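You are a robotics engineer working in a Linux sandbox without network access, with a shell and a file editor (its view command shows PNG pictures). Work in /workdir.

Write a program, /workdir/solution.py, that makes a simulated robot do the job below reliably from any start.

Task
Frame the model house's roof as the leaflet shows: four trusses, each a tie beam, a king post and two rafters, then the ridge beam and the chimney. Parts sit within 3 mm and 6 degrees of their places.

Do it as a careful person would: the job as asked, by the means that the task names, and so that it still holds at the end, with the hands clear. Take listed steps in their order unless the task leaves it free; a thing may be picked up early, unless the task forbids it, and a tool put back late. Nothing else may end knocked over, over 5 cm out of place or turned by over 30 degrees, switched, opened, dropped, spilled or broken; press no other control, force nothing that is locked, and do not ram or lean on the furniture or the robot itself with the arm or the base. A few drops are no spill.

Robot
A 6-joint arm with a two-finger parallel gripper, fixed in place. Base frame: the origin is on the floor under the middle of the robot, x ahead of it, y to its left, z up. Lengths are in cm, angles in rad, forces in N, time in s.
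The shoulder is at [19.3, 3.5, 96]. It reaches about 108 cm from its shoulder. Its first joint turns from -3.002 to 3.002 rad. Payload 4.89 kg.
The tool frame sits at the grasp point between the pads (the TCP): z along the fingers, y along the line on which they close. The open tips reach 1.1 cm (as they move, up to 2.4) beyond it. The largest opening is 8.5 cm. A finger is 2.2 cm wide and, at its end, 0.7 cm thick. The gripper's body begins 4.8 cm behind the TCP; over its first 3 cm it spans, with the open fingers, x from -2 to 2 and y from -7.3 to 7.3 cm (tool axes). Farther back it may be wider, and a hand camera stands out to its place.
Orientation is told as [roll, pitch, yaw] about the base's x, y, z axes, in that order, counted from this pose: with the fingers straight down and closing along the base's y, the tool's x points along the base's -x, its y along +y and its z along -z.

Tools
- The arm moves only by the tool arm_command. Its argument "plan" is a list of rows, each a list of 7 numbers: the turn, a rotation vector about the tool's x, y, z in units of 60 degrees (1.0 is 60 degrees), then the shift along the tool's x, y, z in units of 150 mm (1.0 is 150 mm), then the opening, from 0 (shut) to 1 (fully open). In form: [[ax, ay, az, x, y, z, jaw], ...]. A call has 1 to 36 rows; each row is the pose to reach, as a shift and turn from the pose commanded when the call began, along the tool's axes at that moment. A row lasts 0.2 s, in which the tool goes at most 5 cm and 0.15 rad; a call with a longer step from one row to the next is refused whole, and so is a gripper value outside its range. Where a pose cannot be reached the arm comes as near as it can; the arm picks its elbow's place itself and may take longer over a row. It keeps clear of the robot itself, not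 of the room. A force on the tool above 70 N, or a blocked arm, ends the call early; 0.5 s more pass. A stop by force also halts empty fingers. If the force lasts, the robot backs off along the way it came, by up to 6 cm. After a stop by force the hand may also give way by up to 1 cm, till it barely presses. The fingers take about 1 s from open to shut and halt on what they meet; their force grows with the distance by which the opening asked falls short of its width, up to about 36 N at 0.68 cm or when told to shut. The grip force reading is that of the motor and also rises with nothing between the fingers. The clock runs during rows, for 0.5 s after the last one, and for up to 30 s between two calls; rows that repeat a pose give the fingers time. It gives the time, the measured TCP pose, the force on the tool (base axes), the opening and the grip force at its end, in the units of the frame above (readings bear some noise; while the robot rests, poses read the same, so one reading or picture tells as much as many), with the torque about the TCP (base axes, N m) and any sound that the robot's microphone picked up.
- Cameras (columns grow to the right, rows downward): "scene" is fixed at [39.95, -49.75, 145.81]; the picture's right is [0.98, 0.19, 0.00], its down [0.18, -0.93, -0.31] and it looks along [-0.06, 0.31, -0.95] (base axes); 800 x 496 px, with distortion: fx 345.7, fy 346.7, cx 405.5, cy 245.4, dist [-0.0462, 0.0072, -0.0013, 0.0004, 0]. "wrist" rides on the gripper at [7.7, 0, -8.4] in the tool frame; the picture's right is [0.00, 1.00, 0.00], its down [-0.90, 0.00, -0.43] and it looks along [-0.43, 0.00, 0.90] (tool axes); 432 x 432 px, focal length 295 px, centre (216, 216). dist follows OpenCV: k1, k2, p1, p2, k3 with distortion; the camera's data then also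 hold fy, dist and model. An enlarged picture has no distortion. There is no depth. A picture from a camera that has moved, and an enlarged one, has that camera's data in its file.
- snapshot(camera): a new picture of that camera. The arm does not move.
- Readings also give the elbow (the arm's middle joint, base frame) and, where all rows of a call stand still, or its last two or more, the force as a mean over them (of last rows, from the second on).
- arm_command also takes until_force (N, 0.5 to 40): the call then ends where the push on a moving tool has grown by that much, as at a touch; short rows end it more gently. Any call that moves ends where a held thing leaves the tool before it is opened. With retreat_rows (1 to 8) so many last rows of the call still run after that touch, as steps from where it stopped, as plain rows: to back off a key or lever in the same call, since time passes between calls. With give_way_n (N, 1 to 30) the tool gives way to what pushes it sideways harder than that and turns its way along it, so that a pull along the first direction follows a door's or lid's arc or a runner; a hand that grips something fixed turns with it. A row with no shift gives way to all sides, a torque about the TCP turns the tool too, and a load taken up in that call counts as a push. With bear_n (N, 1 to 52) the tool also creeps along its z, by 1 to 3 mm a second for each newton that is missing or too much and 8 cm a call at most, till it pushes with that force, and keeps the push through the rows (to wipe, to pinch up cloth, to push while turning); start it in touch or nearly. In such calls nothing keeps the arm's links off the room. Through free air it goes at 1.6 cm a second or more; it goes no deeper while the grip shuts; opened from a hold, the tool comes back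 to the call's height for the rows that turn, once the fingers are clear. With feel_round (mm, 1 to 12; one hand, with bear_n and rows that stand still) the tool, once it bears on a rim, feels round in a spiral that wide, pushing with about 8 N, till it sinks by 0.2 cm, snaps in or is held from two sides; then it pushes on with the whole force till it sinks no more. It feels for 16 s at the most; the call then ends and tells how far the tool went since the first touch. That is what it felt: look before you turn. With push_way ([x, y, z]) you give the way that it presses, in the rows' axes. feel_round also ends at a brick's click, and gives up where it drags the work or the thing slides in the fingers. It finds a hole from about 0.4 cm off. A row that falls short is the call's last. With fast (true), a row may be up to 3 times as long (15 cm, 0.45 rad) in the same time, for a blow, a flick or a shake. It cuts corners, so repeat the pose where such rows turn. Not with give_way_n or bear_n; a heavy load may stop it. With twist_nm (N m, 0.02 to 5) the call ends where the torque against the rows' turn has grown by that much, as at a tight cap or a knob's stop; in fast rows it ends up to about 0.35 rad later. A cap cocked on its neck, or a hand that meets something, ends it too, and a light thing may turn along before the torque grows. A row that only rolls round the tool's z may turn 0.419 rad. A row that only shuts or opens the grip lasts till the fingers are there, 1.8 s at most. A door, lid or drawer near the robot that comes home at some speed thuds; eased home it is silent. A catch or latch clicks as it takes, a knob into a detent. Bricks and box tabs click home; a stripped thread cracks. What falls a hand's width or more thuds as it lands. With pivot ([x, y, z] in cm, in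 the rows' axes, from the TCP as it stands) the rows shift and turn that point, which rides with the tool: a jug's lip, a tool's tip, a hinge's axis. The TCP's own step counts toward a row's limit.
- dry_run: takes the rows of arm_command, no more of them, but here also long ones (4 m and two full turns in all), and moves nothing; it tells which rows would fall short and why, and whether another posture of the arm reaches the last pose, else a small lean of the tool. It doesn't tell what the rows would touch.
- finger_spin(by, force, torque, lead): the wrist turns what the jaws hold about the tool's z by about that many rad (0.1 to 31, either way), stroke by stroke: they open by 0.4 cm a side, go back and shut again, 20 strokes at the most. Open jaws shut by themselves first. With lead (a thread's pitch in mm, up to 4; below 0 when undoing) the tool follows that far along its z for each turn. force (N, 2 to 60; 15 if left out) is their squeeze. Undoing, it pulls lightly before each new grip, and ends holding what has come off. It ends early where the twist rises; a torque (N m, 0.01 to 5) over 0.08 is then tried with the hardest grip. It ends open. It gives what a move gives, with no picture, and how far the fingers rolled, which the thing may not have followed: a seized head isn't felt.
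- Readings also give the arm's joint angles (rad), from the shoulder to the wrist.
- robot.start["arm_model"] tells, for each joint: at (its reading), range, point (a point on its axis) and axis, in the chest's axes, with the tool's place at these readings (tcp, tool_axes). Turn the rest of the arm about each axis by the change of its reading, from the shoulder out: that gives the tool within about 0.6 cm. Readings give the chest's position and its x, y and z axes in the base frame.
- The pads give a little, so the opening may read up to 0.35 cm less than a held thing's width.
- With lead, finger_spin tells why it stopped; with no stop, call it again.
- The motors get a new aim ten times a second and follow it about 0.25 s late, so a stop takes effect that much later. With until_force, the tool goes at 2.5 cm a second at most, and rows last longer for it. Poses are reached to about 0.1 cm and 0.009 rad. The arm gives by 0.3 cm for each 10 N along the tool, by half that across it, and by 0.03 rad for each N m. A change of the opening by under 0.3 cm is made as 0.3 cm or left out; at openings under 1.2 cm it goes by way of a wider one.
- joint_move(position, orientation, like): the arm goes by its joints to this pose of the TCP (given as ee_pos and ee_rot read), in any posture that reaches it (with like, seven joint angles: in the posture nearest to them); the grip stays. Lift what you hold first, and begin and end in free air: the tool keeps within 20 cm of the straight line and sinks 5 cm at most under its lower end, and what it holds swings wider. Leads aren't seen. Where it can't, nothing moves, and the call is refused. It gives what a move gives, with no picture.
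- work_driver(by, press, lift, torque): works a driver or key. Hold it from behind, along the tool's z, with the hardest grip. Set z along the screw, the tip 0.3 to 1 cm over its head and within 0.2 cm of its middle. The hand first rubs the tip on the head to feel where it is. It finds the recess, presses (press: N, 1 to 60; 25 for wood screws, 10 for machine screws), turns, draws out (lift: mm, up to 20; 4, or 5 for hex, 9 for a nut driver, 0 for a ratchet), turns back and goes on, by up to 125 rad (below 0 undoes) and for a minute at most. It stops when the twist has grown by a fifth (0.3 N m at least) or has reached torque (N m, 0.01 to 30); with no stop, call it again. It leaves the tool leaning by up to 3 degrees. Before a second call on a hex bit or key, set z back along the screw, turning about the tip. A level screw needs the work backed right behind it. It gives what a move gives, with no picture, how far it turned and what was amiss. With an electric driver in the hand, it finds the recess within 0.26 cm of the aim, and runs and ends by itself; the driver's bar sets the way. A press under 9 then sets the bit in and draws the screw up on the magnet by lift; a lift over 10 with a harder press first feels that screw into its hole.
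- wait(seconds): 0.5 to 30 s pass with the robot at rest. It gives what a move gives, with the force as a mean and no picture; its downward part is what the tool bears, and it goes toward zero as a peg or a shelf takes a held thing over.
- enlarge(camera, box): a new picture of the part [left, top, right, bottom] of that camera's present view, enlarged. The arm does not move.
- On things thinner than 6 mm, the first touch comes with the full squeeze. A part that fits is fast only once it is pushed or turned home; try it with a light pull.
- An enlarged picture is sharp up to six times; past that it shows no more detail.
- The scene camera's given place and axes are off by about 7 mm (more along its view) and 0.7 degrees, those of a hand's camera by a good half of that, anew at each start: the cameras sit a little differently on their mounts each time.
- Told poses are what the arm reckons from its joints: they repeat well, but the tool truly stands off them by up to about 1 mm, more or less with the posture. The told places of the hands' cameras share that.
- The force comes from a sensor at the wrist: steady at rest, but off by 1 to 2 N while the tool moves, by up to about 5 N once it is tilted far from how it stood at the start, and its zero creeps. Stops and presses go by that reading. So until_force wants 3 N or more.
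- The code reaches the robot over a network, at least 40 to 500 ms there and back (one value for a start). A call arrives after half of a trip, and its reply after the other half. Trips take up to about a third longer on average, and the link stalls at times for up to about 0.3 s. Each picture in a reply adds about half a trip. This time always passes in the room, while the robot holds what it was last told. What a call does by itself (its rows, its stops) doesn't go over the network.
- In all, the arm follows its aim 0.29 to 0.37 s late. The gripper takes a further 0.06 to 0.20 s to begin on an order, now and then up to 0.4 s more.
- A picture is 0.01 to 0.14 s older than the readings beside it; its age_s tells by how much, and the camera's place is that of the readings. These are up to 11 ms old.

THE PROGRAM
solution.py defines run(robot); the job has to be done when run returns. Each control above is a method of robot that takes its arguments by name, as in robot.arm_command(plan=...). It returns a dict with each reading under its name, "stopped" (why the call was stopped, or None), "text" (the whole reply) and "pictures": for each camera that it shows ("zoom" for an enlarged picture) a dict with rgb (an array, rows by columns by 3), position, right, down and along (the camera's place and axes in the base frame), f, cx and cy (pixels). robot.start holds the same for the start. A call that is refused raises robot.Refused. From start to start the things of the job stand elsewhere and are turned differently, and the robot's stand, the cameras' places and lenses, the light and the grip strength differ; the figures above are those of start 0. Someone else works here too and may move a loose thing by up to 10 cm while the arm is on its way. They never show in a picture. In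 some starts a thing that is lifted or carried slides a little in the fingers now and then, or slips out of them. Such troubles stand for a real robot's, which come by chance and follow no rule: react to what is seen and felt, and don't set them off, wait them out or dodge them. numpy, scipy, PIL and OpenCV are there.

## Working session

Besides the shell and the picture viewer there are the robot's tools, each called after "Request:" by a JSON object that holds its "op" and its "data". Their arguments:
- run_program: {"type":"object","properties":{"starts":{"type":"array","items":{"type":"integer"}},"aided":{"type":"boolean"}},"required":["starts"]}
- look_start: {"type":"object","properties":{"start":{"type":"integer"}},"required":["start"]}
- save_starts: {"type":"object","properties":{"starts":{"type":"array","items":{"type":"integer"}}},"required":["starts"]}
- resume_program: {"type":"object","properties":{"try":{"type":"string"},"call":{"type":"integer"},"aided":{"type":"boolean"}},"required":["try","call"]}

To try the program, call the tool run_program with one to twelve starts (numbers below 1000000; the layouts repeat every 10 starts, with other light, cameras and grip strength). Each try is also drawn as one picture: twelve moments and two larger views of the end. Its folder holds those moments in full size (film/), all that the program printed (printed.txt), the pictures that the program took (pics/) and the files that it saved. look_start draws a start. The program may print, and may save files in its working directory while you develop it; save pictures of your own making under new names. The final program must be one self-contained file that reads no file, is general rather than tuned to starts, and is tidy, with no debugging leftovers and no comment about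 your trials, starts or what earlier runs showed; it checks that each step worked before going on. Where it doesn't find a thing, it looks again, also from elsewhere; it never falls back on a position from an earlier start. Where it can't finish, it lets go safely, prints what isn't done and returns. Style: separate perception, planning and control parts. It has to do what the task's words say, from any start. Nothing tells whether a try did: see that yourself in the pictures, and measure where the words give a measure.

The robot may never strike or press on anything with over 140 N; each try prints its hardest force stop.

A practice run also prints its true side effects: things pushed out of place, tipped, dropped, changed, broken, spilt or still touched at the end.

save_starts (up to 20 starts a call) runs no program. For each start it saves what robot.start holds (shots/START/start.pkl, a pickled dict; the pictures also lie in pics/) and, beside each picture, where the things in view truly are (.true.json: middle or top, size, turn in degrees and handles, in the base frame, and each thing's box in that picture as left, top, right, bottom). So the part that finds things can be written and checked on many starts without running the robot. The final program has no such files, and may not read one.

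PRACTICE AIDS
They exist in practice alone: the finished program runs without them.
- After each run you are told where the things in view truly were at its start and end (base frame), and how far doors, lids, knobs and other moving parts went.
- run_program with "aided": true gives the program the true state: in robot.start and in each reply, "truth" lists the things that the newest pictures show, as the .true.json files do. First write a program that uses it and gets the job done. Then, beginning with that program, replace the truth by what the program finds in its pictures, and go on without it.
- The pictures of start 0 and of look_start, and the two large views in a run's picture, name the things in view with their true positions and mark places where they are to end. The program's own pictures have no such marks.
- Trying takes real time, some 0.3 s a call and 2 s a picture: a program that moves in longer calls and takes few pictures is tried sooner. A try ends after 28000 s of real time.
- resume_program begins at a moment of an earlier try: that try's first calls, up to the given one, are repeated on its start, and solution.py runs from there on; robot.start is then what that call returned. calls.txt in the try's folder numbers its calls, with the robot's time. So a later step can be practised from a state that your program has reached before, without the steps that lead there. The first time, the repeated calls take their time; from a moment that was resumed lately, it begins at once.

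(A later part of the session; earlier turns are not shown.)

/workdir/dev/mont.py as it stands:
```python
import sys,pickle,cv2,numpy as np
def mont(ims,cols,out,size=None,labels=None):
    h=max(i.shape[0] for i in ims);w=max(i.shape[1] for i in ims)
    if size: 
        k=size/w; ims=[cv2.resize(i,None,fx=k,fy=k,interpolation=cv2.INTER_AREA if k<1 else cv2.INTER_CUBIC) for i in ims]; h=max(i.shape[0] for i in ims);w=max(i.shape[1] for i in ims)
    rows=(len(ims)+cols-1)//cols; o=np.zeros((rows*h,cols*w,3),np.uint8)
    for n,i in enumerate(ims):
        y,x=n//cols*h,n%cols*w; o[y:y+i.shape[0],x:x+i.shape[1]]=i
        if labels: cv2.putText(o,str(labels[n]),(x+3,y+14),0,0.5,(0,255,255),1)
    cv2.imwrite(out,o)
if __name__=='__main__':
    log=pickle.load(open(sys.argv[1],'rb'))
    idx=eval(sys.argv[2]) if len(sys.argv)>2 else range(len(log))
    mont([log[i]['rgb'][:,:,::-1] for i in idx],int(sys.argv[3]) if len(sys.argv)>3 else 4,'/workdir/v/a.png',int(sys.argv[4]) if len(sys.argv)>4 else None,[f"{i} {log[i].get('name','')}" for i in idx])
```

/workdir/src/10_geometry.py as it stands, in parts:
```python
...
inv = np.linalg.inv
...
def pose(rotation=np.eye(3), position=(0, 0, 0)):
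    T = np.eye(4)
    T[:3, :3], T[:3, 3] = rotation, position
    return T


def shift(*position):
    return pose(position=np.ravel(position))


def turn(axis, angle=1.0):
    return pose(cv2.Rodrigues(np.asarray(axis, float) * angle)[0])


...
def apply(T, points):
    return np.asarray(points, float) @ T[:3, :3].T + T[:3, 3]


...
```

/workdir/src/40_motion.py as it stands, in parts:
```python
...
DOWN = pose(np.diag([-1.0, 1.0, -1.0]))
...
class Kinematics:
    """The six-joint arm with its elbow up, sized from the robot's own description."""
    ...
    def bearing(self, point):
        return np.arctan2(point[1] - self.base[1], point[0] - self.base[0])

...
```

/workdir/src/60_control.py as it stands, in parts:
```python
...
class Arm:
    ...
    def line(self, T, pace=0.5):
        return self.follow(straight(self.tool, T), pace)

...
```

View /workdir/start0/pics/000_scene.png

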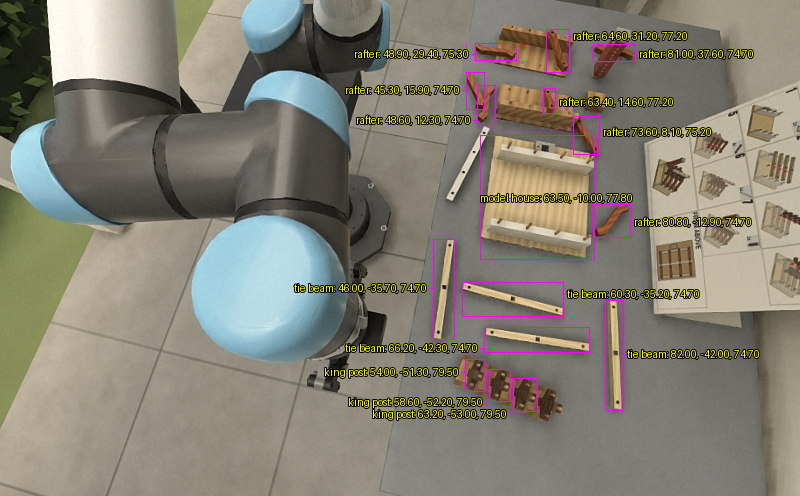

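```bash
cd /workdir && export OMP_NUM_THREADS=1 OPENBLAS_NUM_THREADS=1 && ls runs && cat > dev/see.py <<'E'
import sys,pickle
sys.path.insert(0,'/workdir/dev')
from mont import mont
d=pickle.load(open(sys.argv[1],'rb')); log=d['log'] if isinstance(d,dict) else d
idx=eval(sys.argv[2]) if len(sys.argv)>2 else range(len(log))
mont([log[i]['rgb'][:,:,::-1] for i in idx],int(sys.argv[3]) if len(sys.argv)>3 else 4,sys.argv[5] if len(sys.argv)>5 else '/workdir/v/a.png',int(sys.argv[4]) if len(sys.argv)>4 else None,[f"{i} {log[i].get('name','')}" for i in idx])
E
python3 dev/see.py runs/009_start20/log.pkl "range(12)" 4 432
```

```text
002_start6
003_start7
004_start6
005_start6
007_start2
008_start27
009_start1
009_start12
009_start13
009_start17
009_start18
009_start20
009_start24
009_start25
009_start26
009_start9
```

View /workdir/v/a.png

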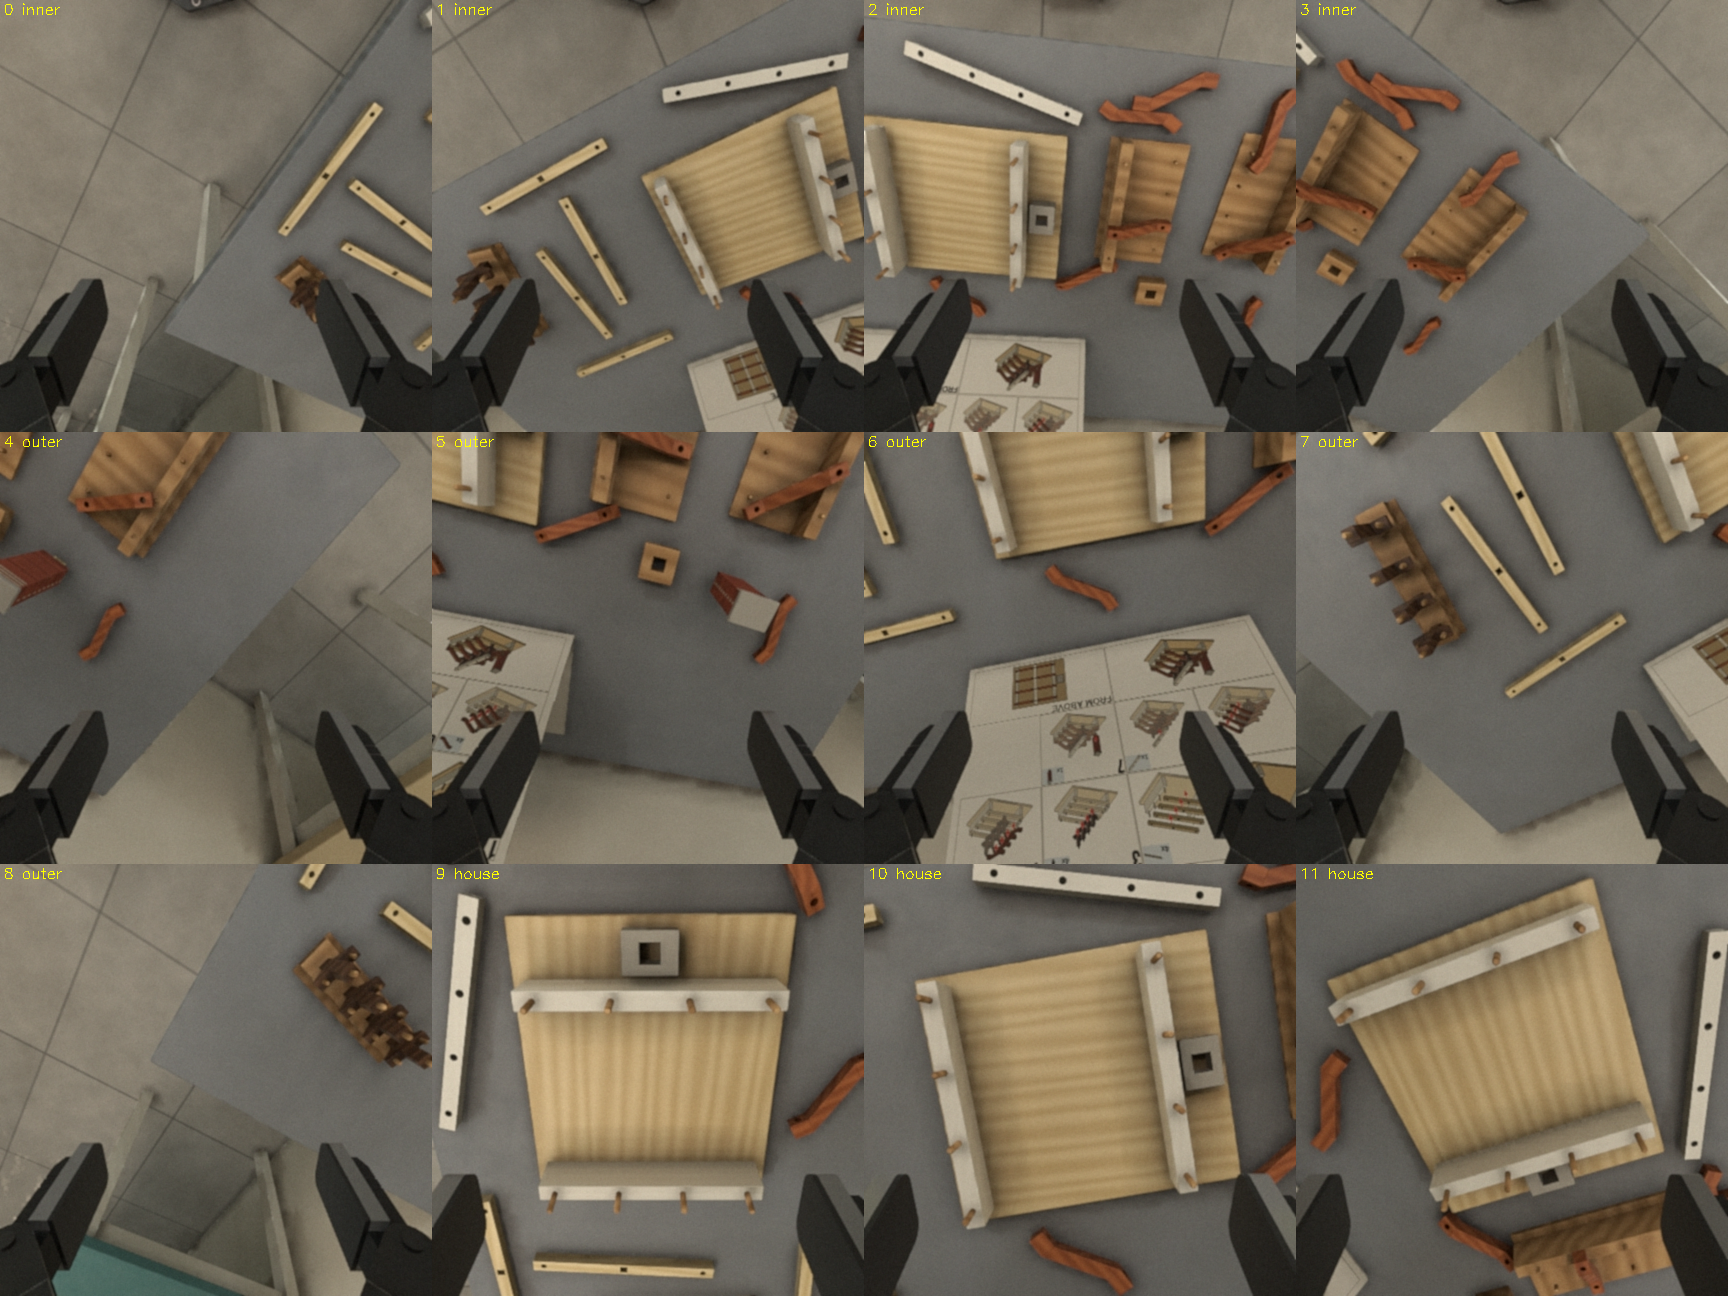

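```bash
cd /workdir && export OMP_NUM_THREADS=1 OPENBLAS_NUM_THREADS=1 && cat > dev/lib.py <<'E'
import sys,pickle,glob,time
sys.path.insert(0,'/workdir/dev')
from mont import mont
for f in sorted(glob.glob('/workdir/src/*.py')): exec(compile(open(f).read(),f,'exec'))
E
cat > dev/ortho.py <<'E'
exec(open('/workdir/dev/lib.py').read())
ims=[];lab=[]
for s in eval(sys.argv[1]):
    d=pickle.load(open(f'/workdir/runs/009_start{s}/log.pkl','rb')); kin=Kinematics(d['start'])
    H=np.array([t for t in d['start']['truth'] if t['name']=='model house'][0]['centre']); az=kin.bearing(H)
    u,v=np.meshgrid(np.arange(65,-65,-.15),np.arange(105,20,-.15))
    P=apply(shift(6,0,0)@turn(Z,az),np.stack([v,u,0*u+75],-1).reshape(-1,3))
    best=np.full(len(P),-9.);out=np.zeros((len(P),3),np.uint8)
    for p in d['log'][:9]:
        C=pose(np.c_[p['right'],p['down'],p['along']],p['position']); q=apply(inv(C),P); px=q[:,:2]/q[:,2:]*p['f']+215.5
        ok=(px>0).all(1)&(px<431).all(1)&(q[:,2]>0)&~((px[:,1]>275)&(np.abs(px[:,0]-216)>95))
        sc=np.where(ok,-np.linalg.norm(P-C[:3,3],axis=1)/100,-9)
        m=px.astype(np.float32).reshape(*u.shape,2); c=cv2.remap(p['rgb'],m[...,0],m[...,1],cv2.INTER_LINEAR).reshape(-1,3)
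        k=sc>best; out[k]=c[k]; best[k]=sc[k]
    ims.append(out.reshape(*u.shape,3)[:,:,::-1].copy()); lab.append(s)
mont(ims,2,'/workdir/v/a.png',None,lab)
E
python3 dev/ortho.py "[1,12,13,24,25,26]" && cp v/a.png v/b.png && python3 dev/ortho.py "[17,18,9,20]"
```

```text
(no output)
```

View /workdir/v/b.png

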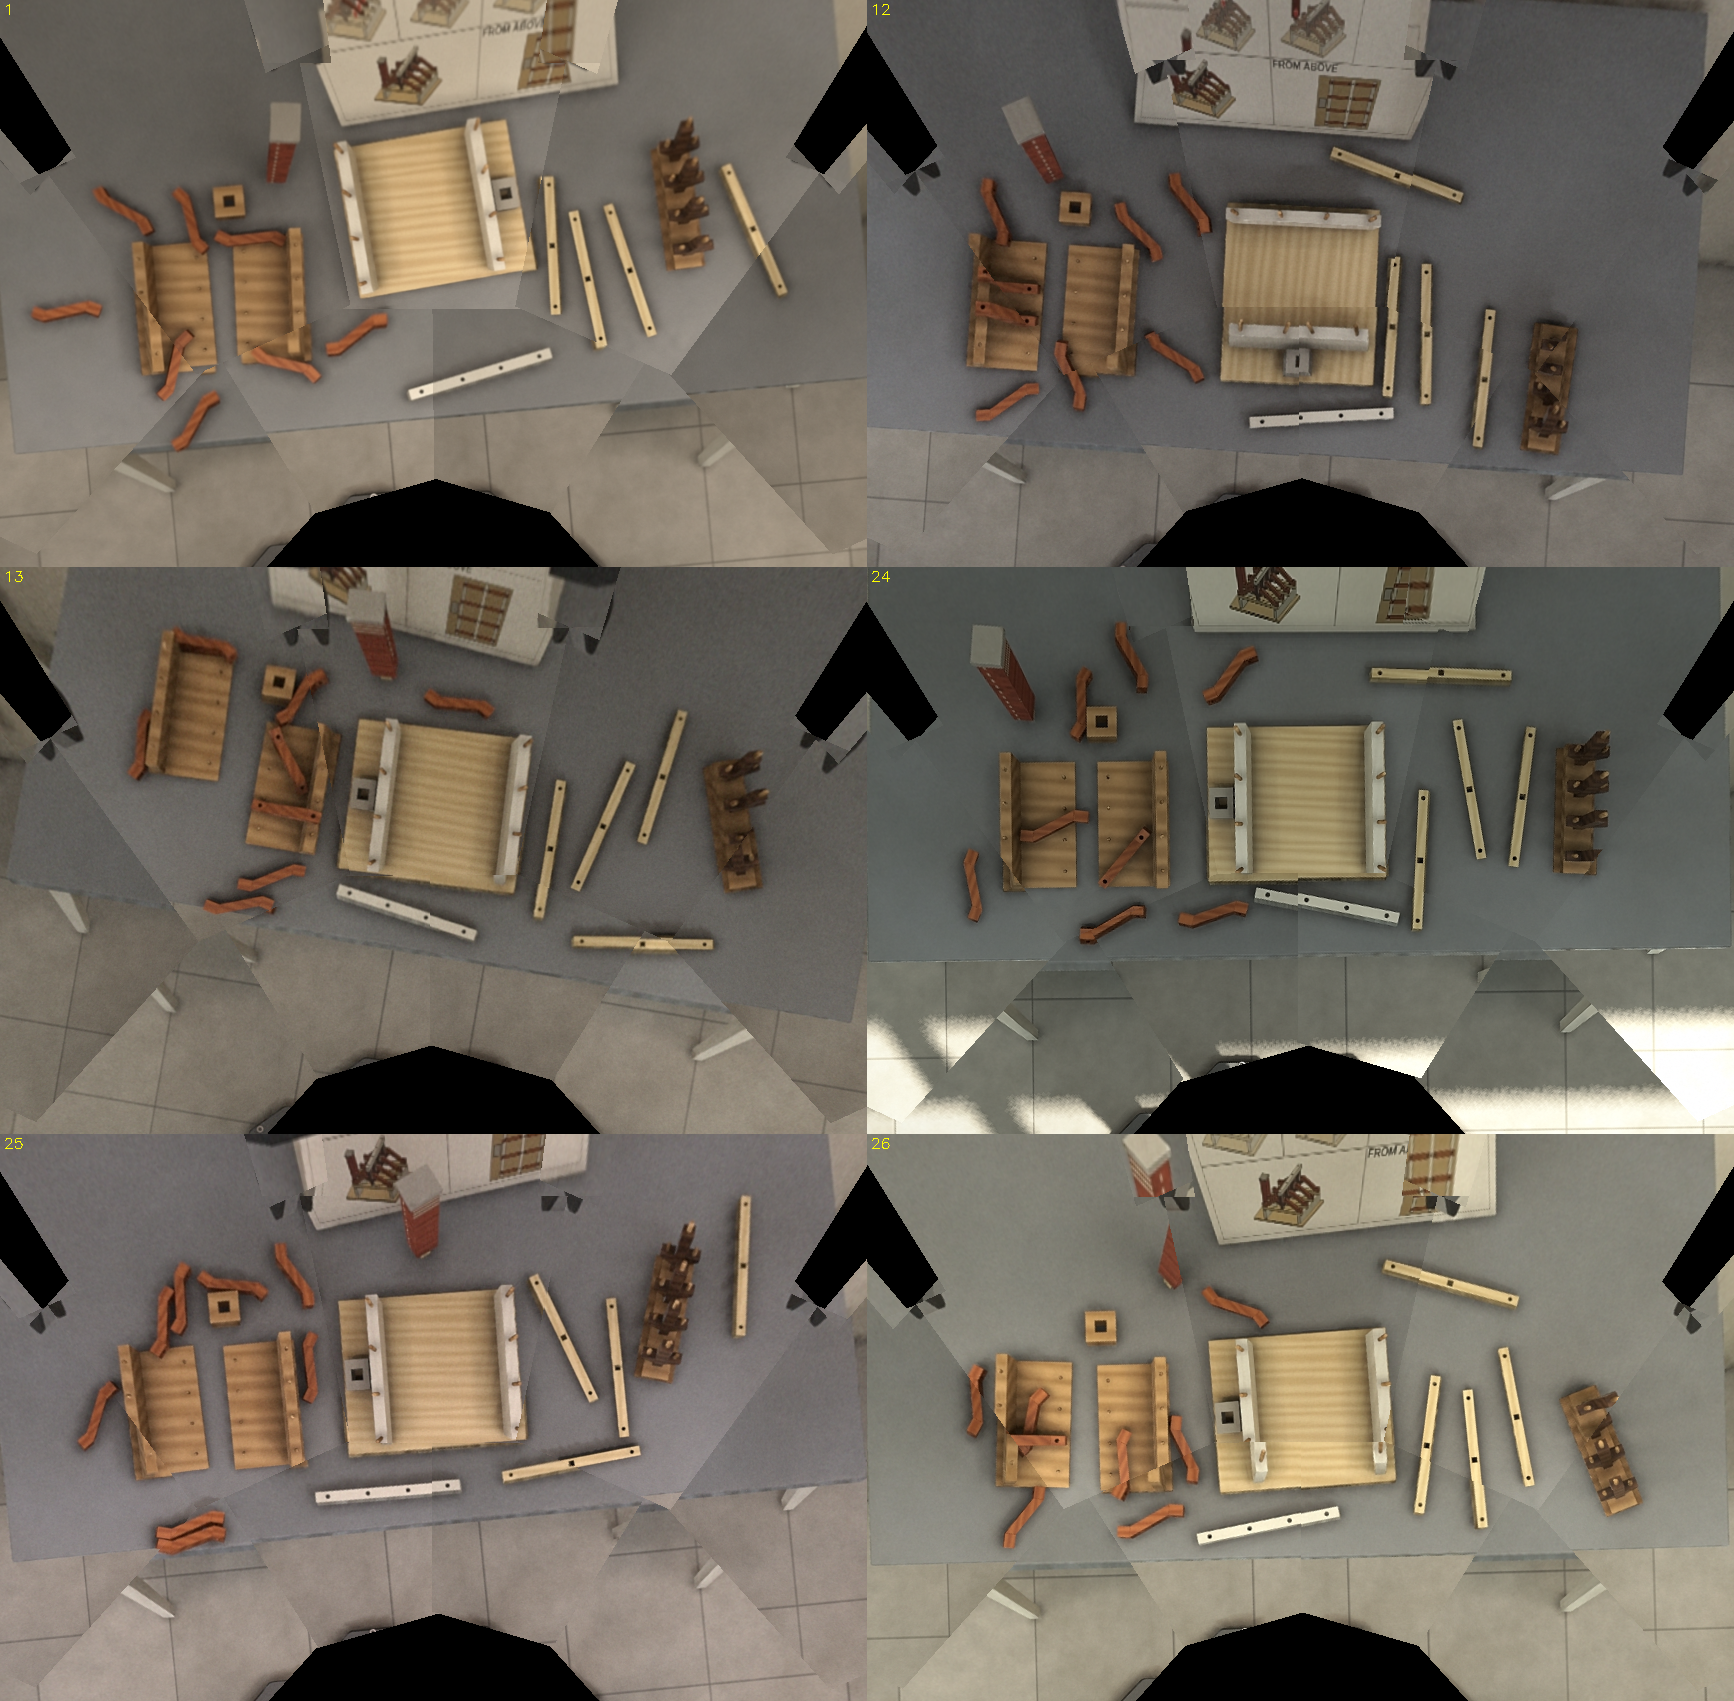

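View /workdir/v/a.png

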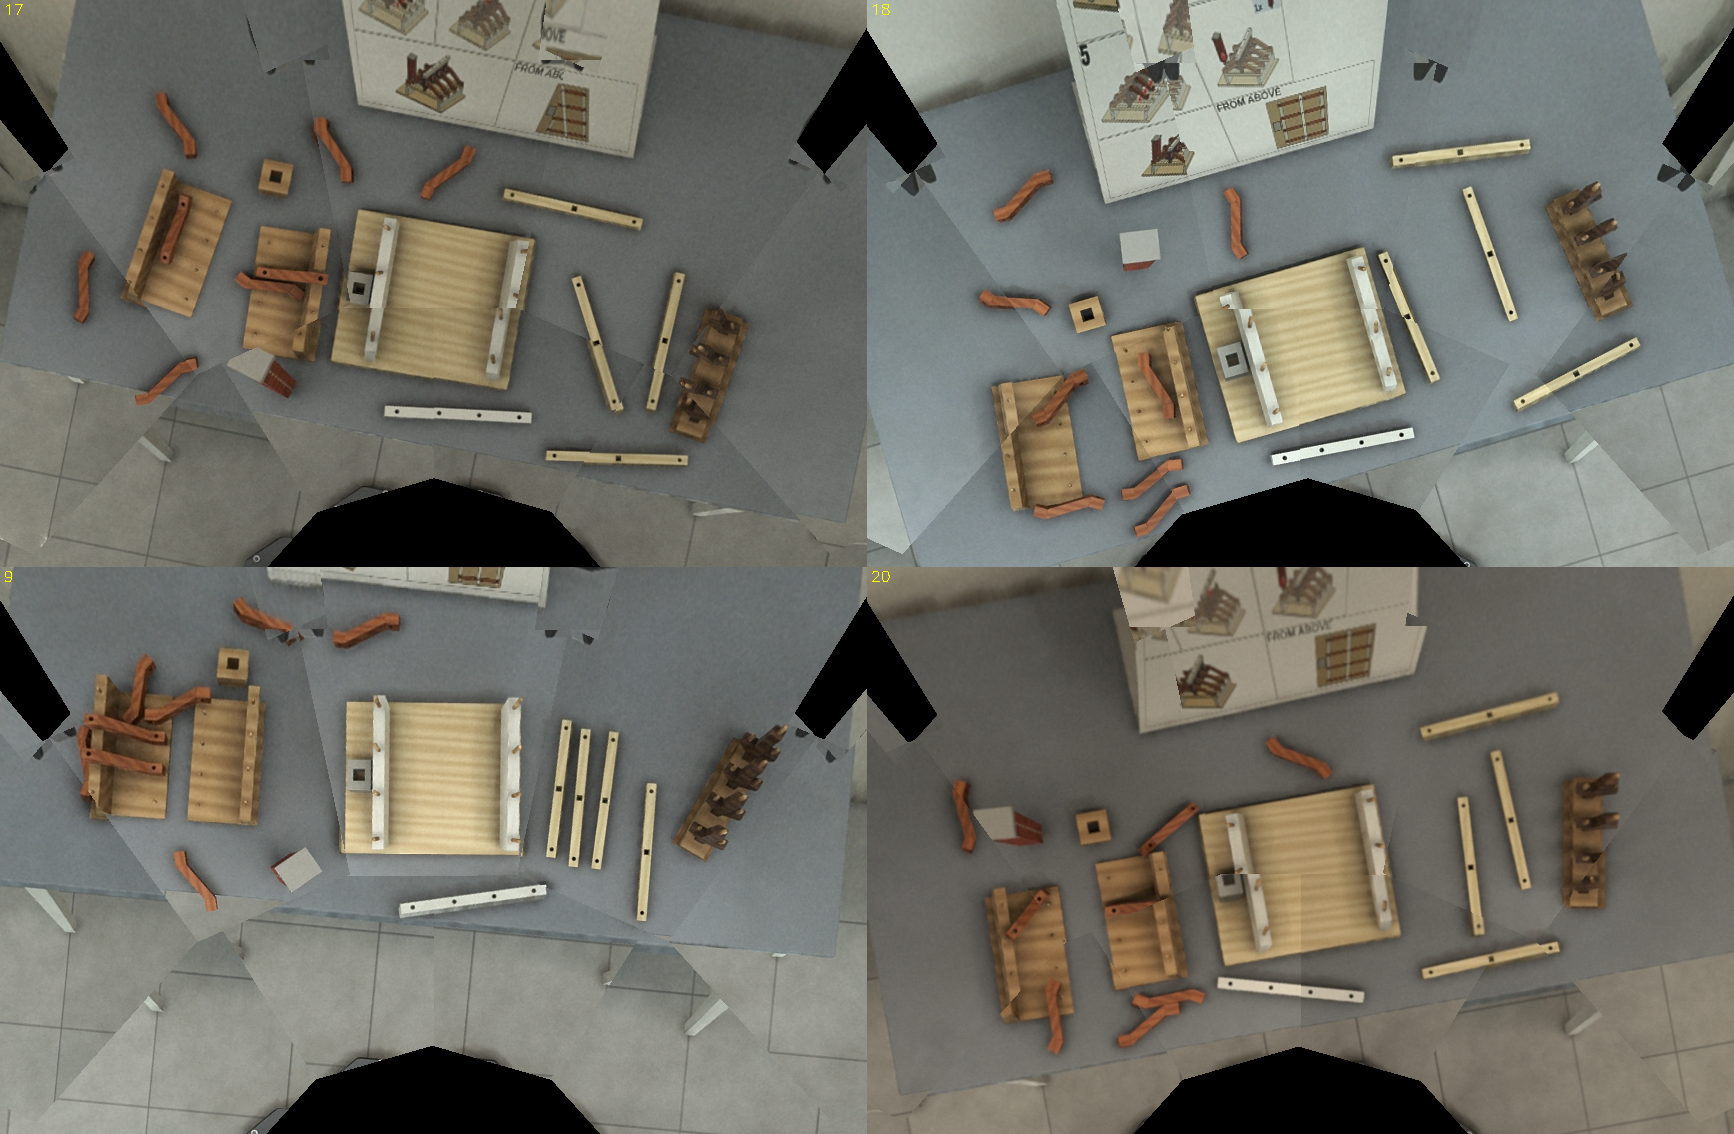

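```bash
cd /workdir && export OMP_NUM_THREADS=1 OPENBLAS_NUM_THREADS=1 && cat > dev/t.py <<'E'
exec(open('/workdir/dev/lib.py').read())
d=pickle.load(open('runs/009_start20/log.pkl','rb'))
for i in (1,10): print({k:v for k,v in d['log'][i].items() if k not in('rgb',)})
print({k:v for k,v in d['start'].items() if k not in('pictures','truth','text','arm_model')})
print(d['start']['truth'][:2])
for s in range(30):
    st=pickle.load(open(f'shots/{s}/start.pkl','rb')); p=st['pictures']['wrist']
    print(s,p['rgb'].shape,round(p['f'],1),p['cx'],p['cy'],p.get('dist'),end=' | ')
E
python3 dev/t.py; ls runs/009_start20 runs/009_start20/film | head -40; cat runs/009_start20/calls.txt | head -8
```

```text
{'position': array([ 41.36, -17.04, 114.47]), 'right': array([0.4322, 0.9018, 0.0029]), 'down': array([ 0.8136, -0.3913,  0.4302]), 'along': array([ 0.3891, -0.1836, -0.9027]), 'f': 294.8, 'cx': 216.0, 'cy': 216.0, 'age_s': 0.031, 'name': 'inner', 'tool': array([[-9.01747945e-01,  4.32260294e-01,  1.29678477e-03,
         4.82000000e+01],
       [ 4.32262240e-01,  9.01743887e-01,  2.70523978e-03,
        -2.03800000e+01],
       [-1.08420217e-19,  2.99999550e-03, -9.99995500e-01,
         1.06040000e+02],
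       [ 0.00000000e+00,  0.00000000e+00,  0.00000000e+00,
         1.00000000e+00]]), 'gap': 8.52}
{'position': array([ 59.9 ,  -9.46, 115.55]), 'right': array([0.1671, 0.9859, 0.0037]), 'down': array([ 0.981 , -0.1667,  0.0998]), 'along': array([ 0.099, -0.013, -0.995]), 'f': 442.1, 'cx': 216.0, 'cy': 216.0, 'age_s': 0.051, 'name': 'house', 'tool': array([[-9.28472146e-01,  1.66899692e-01, -3.31789040e-01,
         6.41500000e+01],
       [ 1.55557859e-01,  9.85962645e-01,  6.06581891e-02,
        -1.02300000e+01],
       [ 3.37255433e-01,  4.70704628e-03, -9.41401411e-01,
         1.05080000e+02],
       [ 0.00000000e+00,  0.00000000e+00,  0.00000000e+00,
         1.00000000e+00]]), 'gap': 8.52}
{'stopped': None, 't': 0.0, 'ee_pos': [42.25, 19.16, 105.0], 'ee_rot': [0.002, 0.0, 0.003], 'wrist_force': [0.0, 0.0, 0.0], 'wrist_torque': [0.0, 0.0, 0.0], 'finger_gap': 8.52, 'grasp_force': 0.1, 'joint angles': [0.152, -0.229, 0.0, 2.011, 1.782, 1.569, 0.148], 'elbow': [-3.6, -0.82, 137.42], 'chest position': [0.01, 0.0, 95.99], 'chest axes': [[1.0, 0.0, 0.0], [0.0, 1.0, 0.0], [0.0, 0.0, 1.0]]}
[{'name': 'model house', 'centre': [63.5, -10.0, 77.8], 'size': [26.5, 23.0, 7.7], 'yaw': -90.0, 'tilt': 0, 'foot_top_z': [74.0, 81.7]}, {'name': 'rafter', 'centre': [73.6, 8.1, 75.2], 'size': [9.5, 1.4, 5.2], 'yaw': 121.0, 'tilt': 26, 'foot_top_z': [70.8, 79.6]}]
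0 (432, 432, 3) 294.8 216.0 216.0 None | 1 (432, 432, 3) 294.8 216.0 216.0 None | 2 (432, 432, 3) 294.8 216.0 216.0 None | 3 (432, 432, 3) 294.8 216.0 216.0 None | 4 (432, 432, 3) 294.8 216.0 216.0 None | 5 (432, 432, 3) 294.8 216.0 216.0 None | 6 (432, 432, 3) 294.8 216.0 216.0 None | 7 (432, 432, 3) 294.8 216.0 216.0 None | 8 (432, 432, 3) 294.8 216.0 216.0 None | 9 (432, 432, 3) 294.8 216.0 216.0 None | 10 (432, 432, 3) 294.8 216.0 216.0 None | 11 (432, 432, 3) 294.8 216.0 216.0 None | 12 (432, 432, 3) 294.8 216.0 216.0 None | 13 (432, 432, 3) 294.8 216.0 216.0 None | 14 (432, 432, 3) 294.8 216.0 216.0 None | 15 (432, 432, 3) 294.8 216.0 216.0 None | 16 (432, 432, 3) 294.8 216.0 216.0 None | 17 (432, 432, 3) 294.8 216.0 216.0 None | 18 (432, 432, 3) 294.8 216.0 216.0 None | 19 (432, 432, 3) 294.8 216.0 216.0 None | 20 (432, 432, 3) 294.8 216.0 216.0 None | 21 (432, 432, 3) 294.8 216.0 216.0 None | 22 (432, 432, 3) 294.8 216.0 216.0 None | 23 (432, 432, 3) 294.8 216.0 216.0 None | 24 (432, 432, 3) 294.8 216.0 216.0 None | 25 (432, 432, 3) 294.8 216.0 216.0 None | 26 (432, 432, 3) 294.8 216.0 216.0 None | 27 (432, 432, 3) 294.8 216.0 216.0 None | 28 (432, 432, 3) 294.8 216.0 216.0 None | 29 (432, 432, 3) 294.8 216.0 216.0 None | runs/009_start20:
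calls.txt
film
film.png
log.pkl
pics
printed.txt
solution.py

runs/009_start20/film:
00_0s.png
01_7s.png
02_7s.png
03_12s.png
04_18s.png
05_18s.png
06_23s.png
07_23s.png
08_31s.png
09_38s.png
10_38s.png
11_42s.png
1 4.3 s arm_command
2 4.4 s snapshot
3 7.0 s arm_command
4 7.0 s snapshot
5 9.6 s arm_command
6 9.7 s snapshot
7 12.2 s arm_command
8 12.3 s snapshot
```

```bash
cd /workdir && export OMP_NUM_THREADS=1 OPENBLAS_NUM_THREADS=1 && cat > dev/t.py <<'E'
exec(open('/workdir/dev/lib.py').read())
ims=[];lab=[]
for s in (20,1,12,13,24,25,26,17,18,9):
    d=pickle.load(open(f'runs/009_start{s}/log.pkl','rb')); kin=Kinematics(d['start'])
    H=np.array([t for t in d['start']['truth'] if t['name']=='model house'][0]['centre']); az=kin.bearing(H); rH=np.hypot(H[0]-6,H[1])
    acc=[];tabs=[]
    for p in d['log'][:13]:
        C=pose(np.c_[p['right'],p['down'],p['along']],p['position']); u,v=np.meshgrid(np.arange(432),np.arange(432))
        ray=np.stack([(u-215.5)/p['f'],(v-215.5)/p['f'],0*u+1],-1)@C[:3,:3].T; P=C[:3,3]+ray*((74-C[2,3])/ray[...,2:])
        Q=apply(inv(shift(6,0,0)@turn(Z,az)),P)
        ok=(np.abs(Q[...,0]-rH)<17)&(np.abs(Q[...,1])<52)&~((v>275)&(np.abs(u-216)>95))
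        c=cv2.GaussianBlur(p['rgb'].astype(np.float32),(0,0),1.)
        g=np.log(c+4); e=np.abs(cv2.Laplacian(cv2.GaussianBlur(g,(0,0),1),-1)).max(2); flat=cv2.dilate(e,np.ones((3,3)))<0.03
        if ok.sum()>20000:
            a=c[ok]; ch=np.log(a[:,0]+4)-np.log(a[:,2]+4); tabs.append(np.median(a[ch<np.percentile(ch,30)],0))
        acc.append(c[ok&flat])
    tab=np.median(tabs,0); print(s,tab.round(),np.array(tabs)[:,1].round())
    a=np.vstack(acc); g=np.log(a+4)-np.log(tab+4); U,V=g[:,0]-g[:,1],g[:,1]-g[:,2]
    im=np.zeros((340,340,3),np.float32);n=np.zeros((340,340))
    i=np.clip((300-V*400).astype(int),0,339);j=np.clip((40+U*300).astype(int),0,339)
    np.add.at(im,(i,j),a);np.add.at(n,(i,j),1); im=(im/np.maximum(n,1)[...,None]*1.3*np.minimum(1,n/3)[...,None]).clip(0,255).astype(np.uint8)
    for k in range(0,10,2): cv2.line(im,(40+30*k,0),(40+30*k,339),(0,70,0)); cv2.line(im,(0,300-40*k),(339,300-40*k),(0,70,0))
    ims.append(im[:,:,::-1].copy());lab.append(s)
mont(ims,5,'v/a.png',None,lab)
E
python3 dev/t.py
```

```text
20 [101.  99.  93.] [105. 101.  96.  94.  90.  92. 100. 113. 109. 101.  99.  96.  99.]
1 [117. 111. 103.] [110. 113. 111.  94. 125. 117. 101. 110. 111. 116. 117.]
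12 [84. 82. 82.] [86. 88. 78. 85. 82. 76. 88. 88. 86. 72. 77. 77. 74.]
13 [92. 90. 86.] [ 94.  97.  90. 104.  85.  91.  98.  71.  79.  84.  78.]
24 [84. 86. 82.] [ 94.  75.  92.  82.  88.  98. 105.  81.  78.  85.  86.]
25 [114. 107. 106.] [110. 103. 111. 105. 100. 129. 113. 100. 107. 108. 104.]
26 [133. 130. 119.] [140. 135. 127. 131. 121. 135. 115. 137. 141. 125. 124. 130. 122.]
17 [94. 97. 94.] [ 97.  91. 101.  95. 100. 114.  97. 100. 103.  82.  90.  81.  92.]
18 [122. 132. 133.] [150. 135. 123. 114. 132. 136. 137. 143. 133. 121. 106. 112. 109.]
9 [116. 121. 120.] [119. 121. 116. 129. 126. 113. 128. 117. 121. 106. 124.]
```

View /workdir/v/a.png

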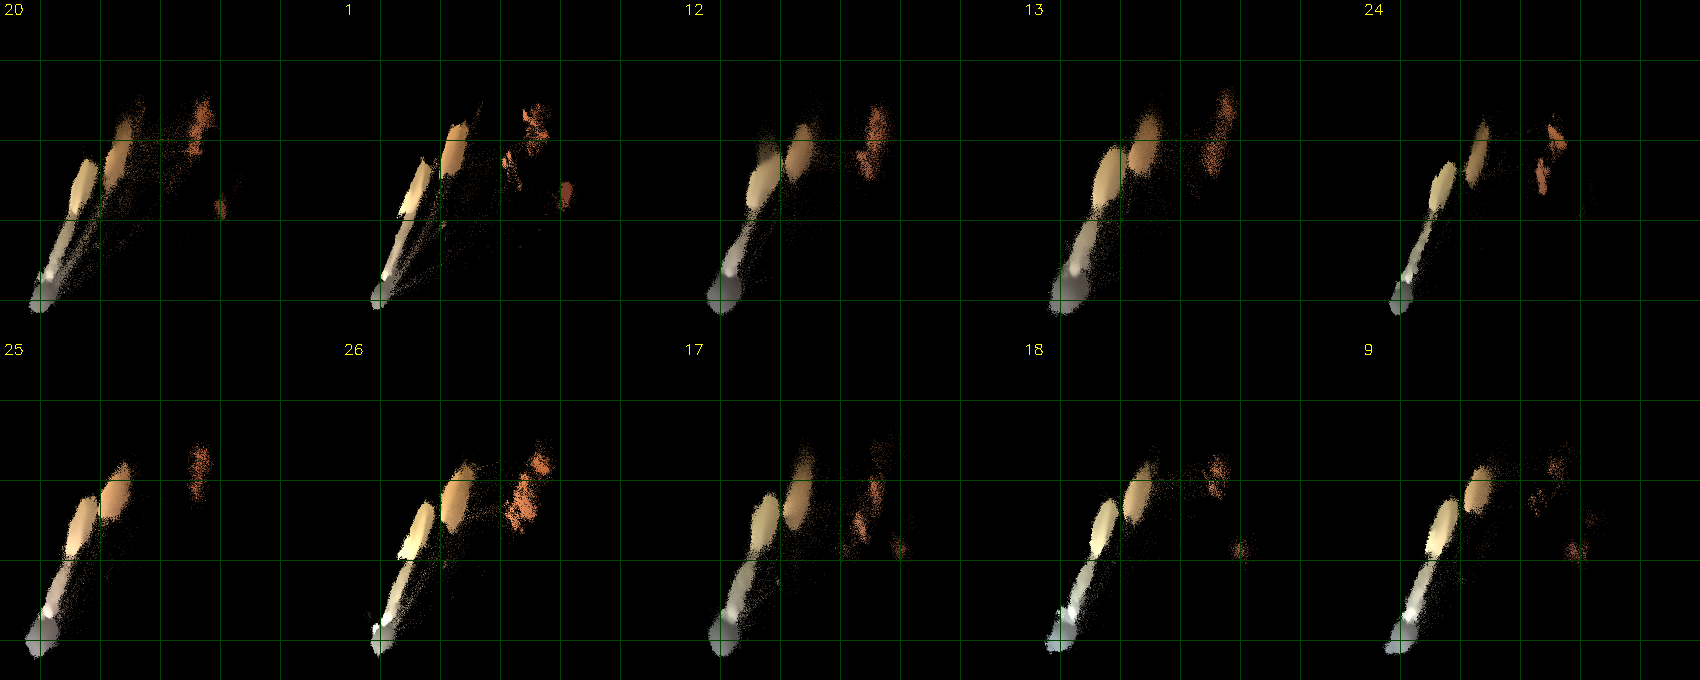

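Request:
{"op": "save_starts", "data": {"starts": [30,31,32,33,34,35,36,37,38,39,40,41,42,43,44,45,46,47,48,49]}}

```text
shots/30: start.pkl, pics/000_scene.true.json, pics/000_wrist.true.json
shots/31: start.pkl, pics/000_scene.true.json, pics/000_wrist.true.json
shots/32: start.pkl, pics/000_scene.true.json, pics/000_wrist.true.json
shots/33: start.pkl, pics/000_scene.true.json, pics/000_wrist.true.json
shots/34: start.pkl, pics/000_scene.true.json, pics/000_wrist.true.json
shots/35: start.pkl, pics/000_scene.true.json, pics/000_wrist.true.json
shots/36: start.pkl, pics/000_scene.true.json, pics/000_wrist.true.json
shots/37: start.pkl, pics/000_scene.true.json, pics/000_wrist.true.json
shots/38: start.pkl, pics/000_scene.true.json, pics/000_wrist.true.json
shots/39: start.pkl, pics/000_scene.true.json, pics/000_wrist.true.json
shots/40: start.pkl, pics/000_scene.true.json, pics/000_wrist.true.json
shots/41: start.pkl, pics/000_scene.true.json, pics/000_wrist.true.json
shots/42: start.pkl, pics/000_scene.true.json, pics/000_wrist.true.json
shots/43: start.pkl, pics/000_scene.true.json, pics/000_wrist.true.json
shots/44: start.pkl, pics/000_scene.true.json, pics/000_wrist.true.json
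shots/45: start.pkl, pics/000_scene.true.json, pics/000_wrist.true.json
shots/46: start.pkl, pics/000_scene.true.json, pics/000_wrist.true.json
shots/47: start.pkl, pics/000_scene.true.json, pics/000_wrist.true.json
shots/48: start.pkl, pics/000_scene.true.json, pics/000_wrist.true.json
shots/49: start.pkl, pics/000_scene.true.json, pics/000_wrist.true.json
```

```bash
cd /workdir && export OMP_NUM_THREADS=1 OPENBLAS_NUM_THREADS=1 && cat > dev/t.py <<'E'
exec(open('/workdir/dev/lib.py').read())
ims=[pickle.load(open(f'shots/{s}/start.pkl','rb'))['pictures']['wrist']['rgb'][:,:,::-1] for s in range(50)]
mont(ims,10,'v/a.png',170,list(range(50)))
E
python3 dev/t.py
```

```text
(no output)
```

View /workdir/v/a.png

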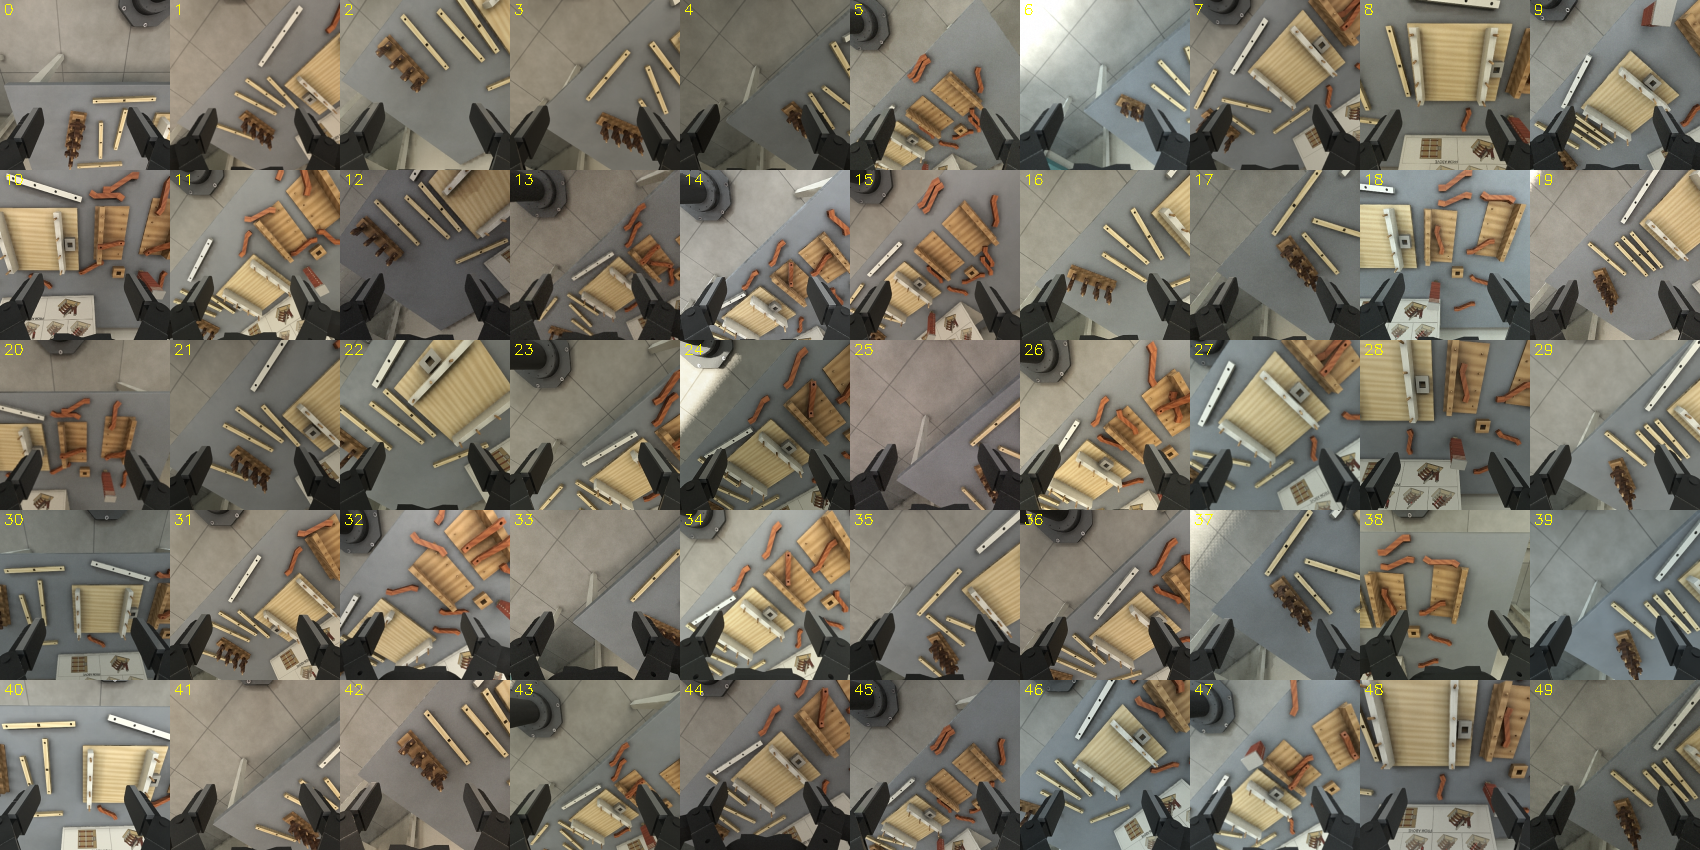

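```bash
cd /workdir && export OMP_NUM_THREADS=1 OPENBLAS_NUM_THREADS=1 && cat > dev/t.py <<'E'
exec(open('/workdir/dev/lib.py').read())
R=[]
for s in range(50):
    st=pickle.load(open(f'shots/{s}/start.pkl','rb')); p=st['pictures']['wrist']
    tool=pose(Rotation.from_euler('xyz',st['ee_rot']).as_matrix(),st['ee_pos'])@DOWN
    M=inv(tool)@pose(np.c_[p['right'],p['down'],p['along']],p['position'])
    R.append([*M[:3,3],*M[:3,2],*M[:3,0],st['finger_gap'],*st['ee_pos'],*st['ee_rot']])
R=np.array(R); np.set_printoptions(suppress=True,linewidth=200,precision=3)
print(R.min(0));print(R.max(0));print(R[[0,2,8,44]])
E
python3 dev/t.py
```

```text
[  7.47    0.028  -8.45   -0.433  -0.002   0.901  -0.003   1.     -0.002   8.5     4.77  -48.86   98.58   -0.004  -0.002  -0.002]
[  7.65    0.105  -8.19   -0.429   0.002   0.904   0.003   1.      0.002   8.53   61.58   62.69  109.45    0.002   0.002   0.003]
[[  7.59    0.06   -8.38   -0.432  -0.002   0.902  -0.002   1.      0.001   8.51   32.67  -48.86   99.55    0.      0.      0.   ]
 [  7.6     0.07   -8.42   -0.431  -0.001   0.902   0.      1.      0.002   8.51   61.58   17.56  104.72    0.      0.      0.   ]
 [  7.59    0.051  -8.42   -0.431  -0.      0.903  -0.001   1.     -0.001   8.52   55.    -18.95   99.95   -0.004   0.      0.002]
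 [  7.47    0.105  -8.19   -0.43   -0.001   0.903  -0.001   1.      0.      8.53   39.47   44.54  104.02    0.      0.      0.002]]
```

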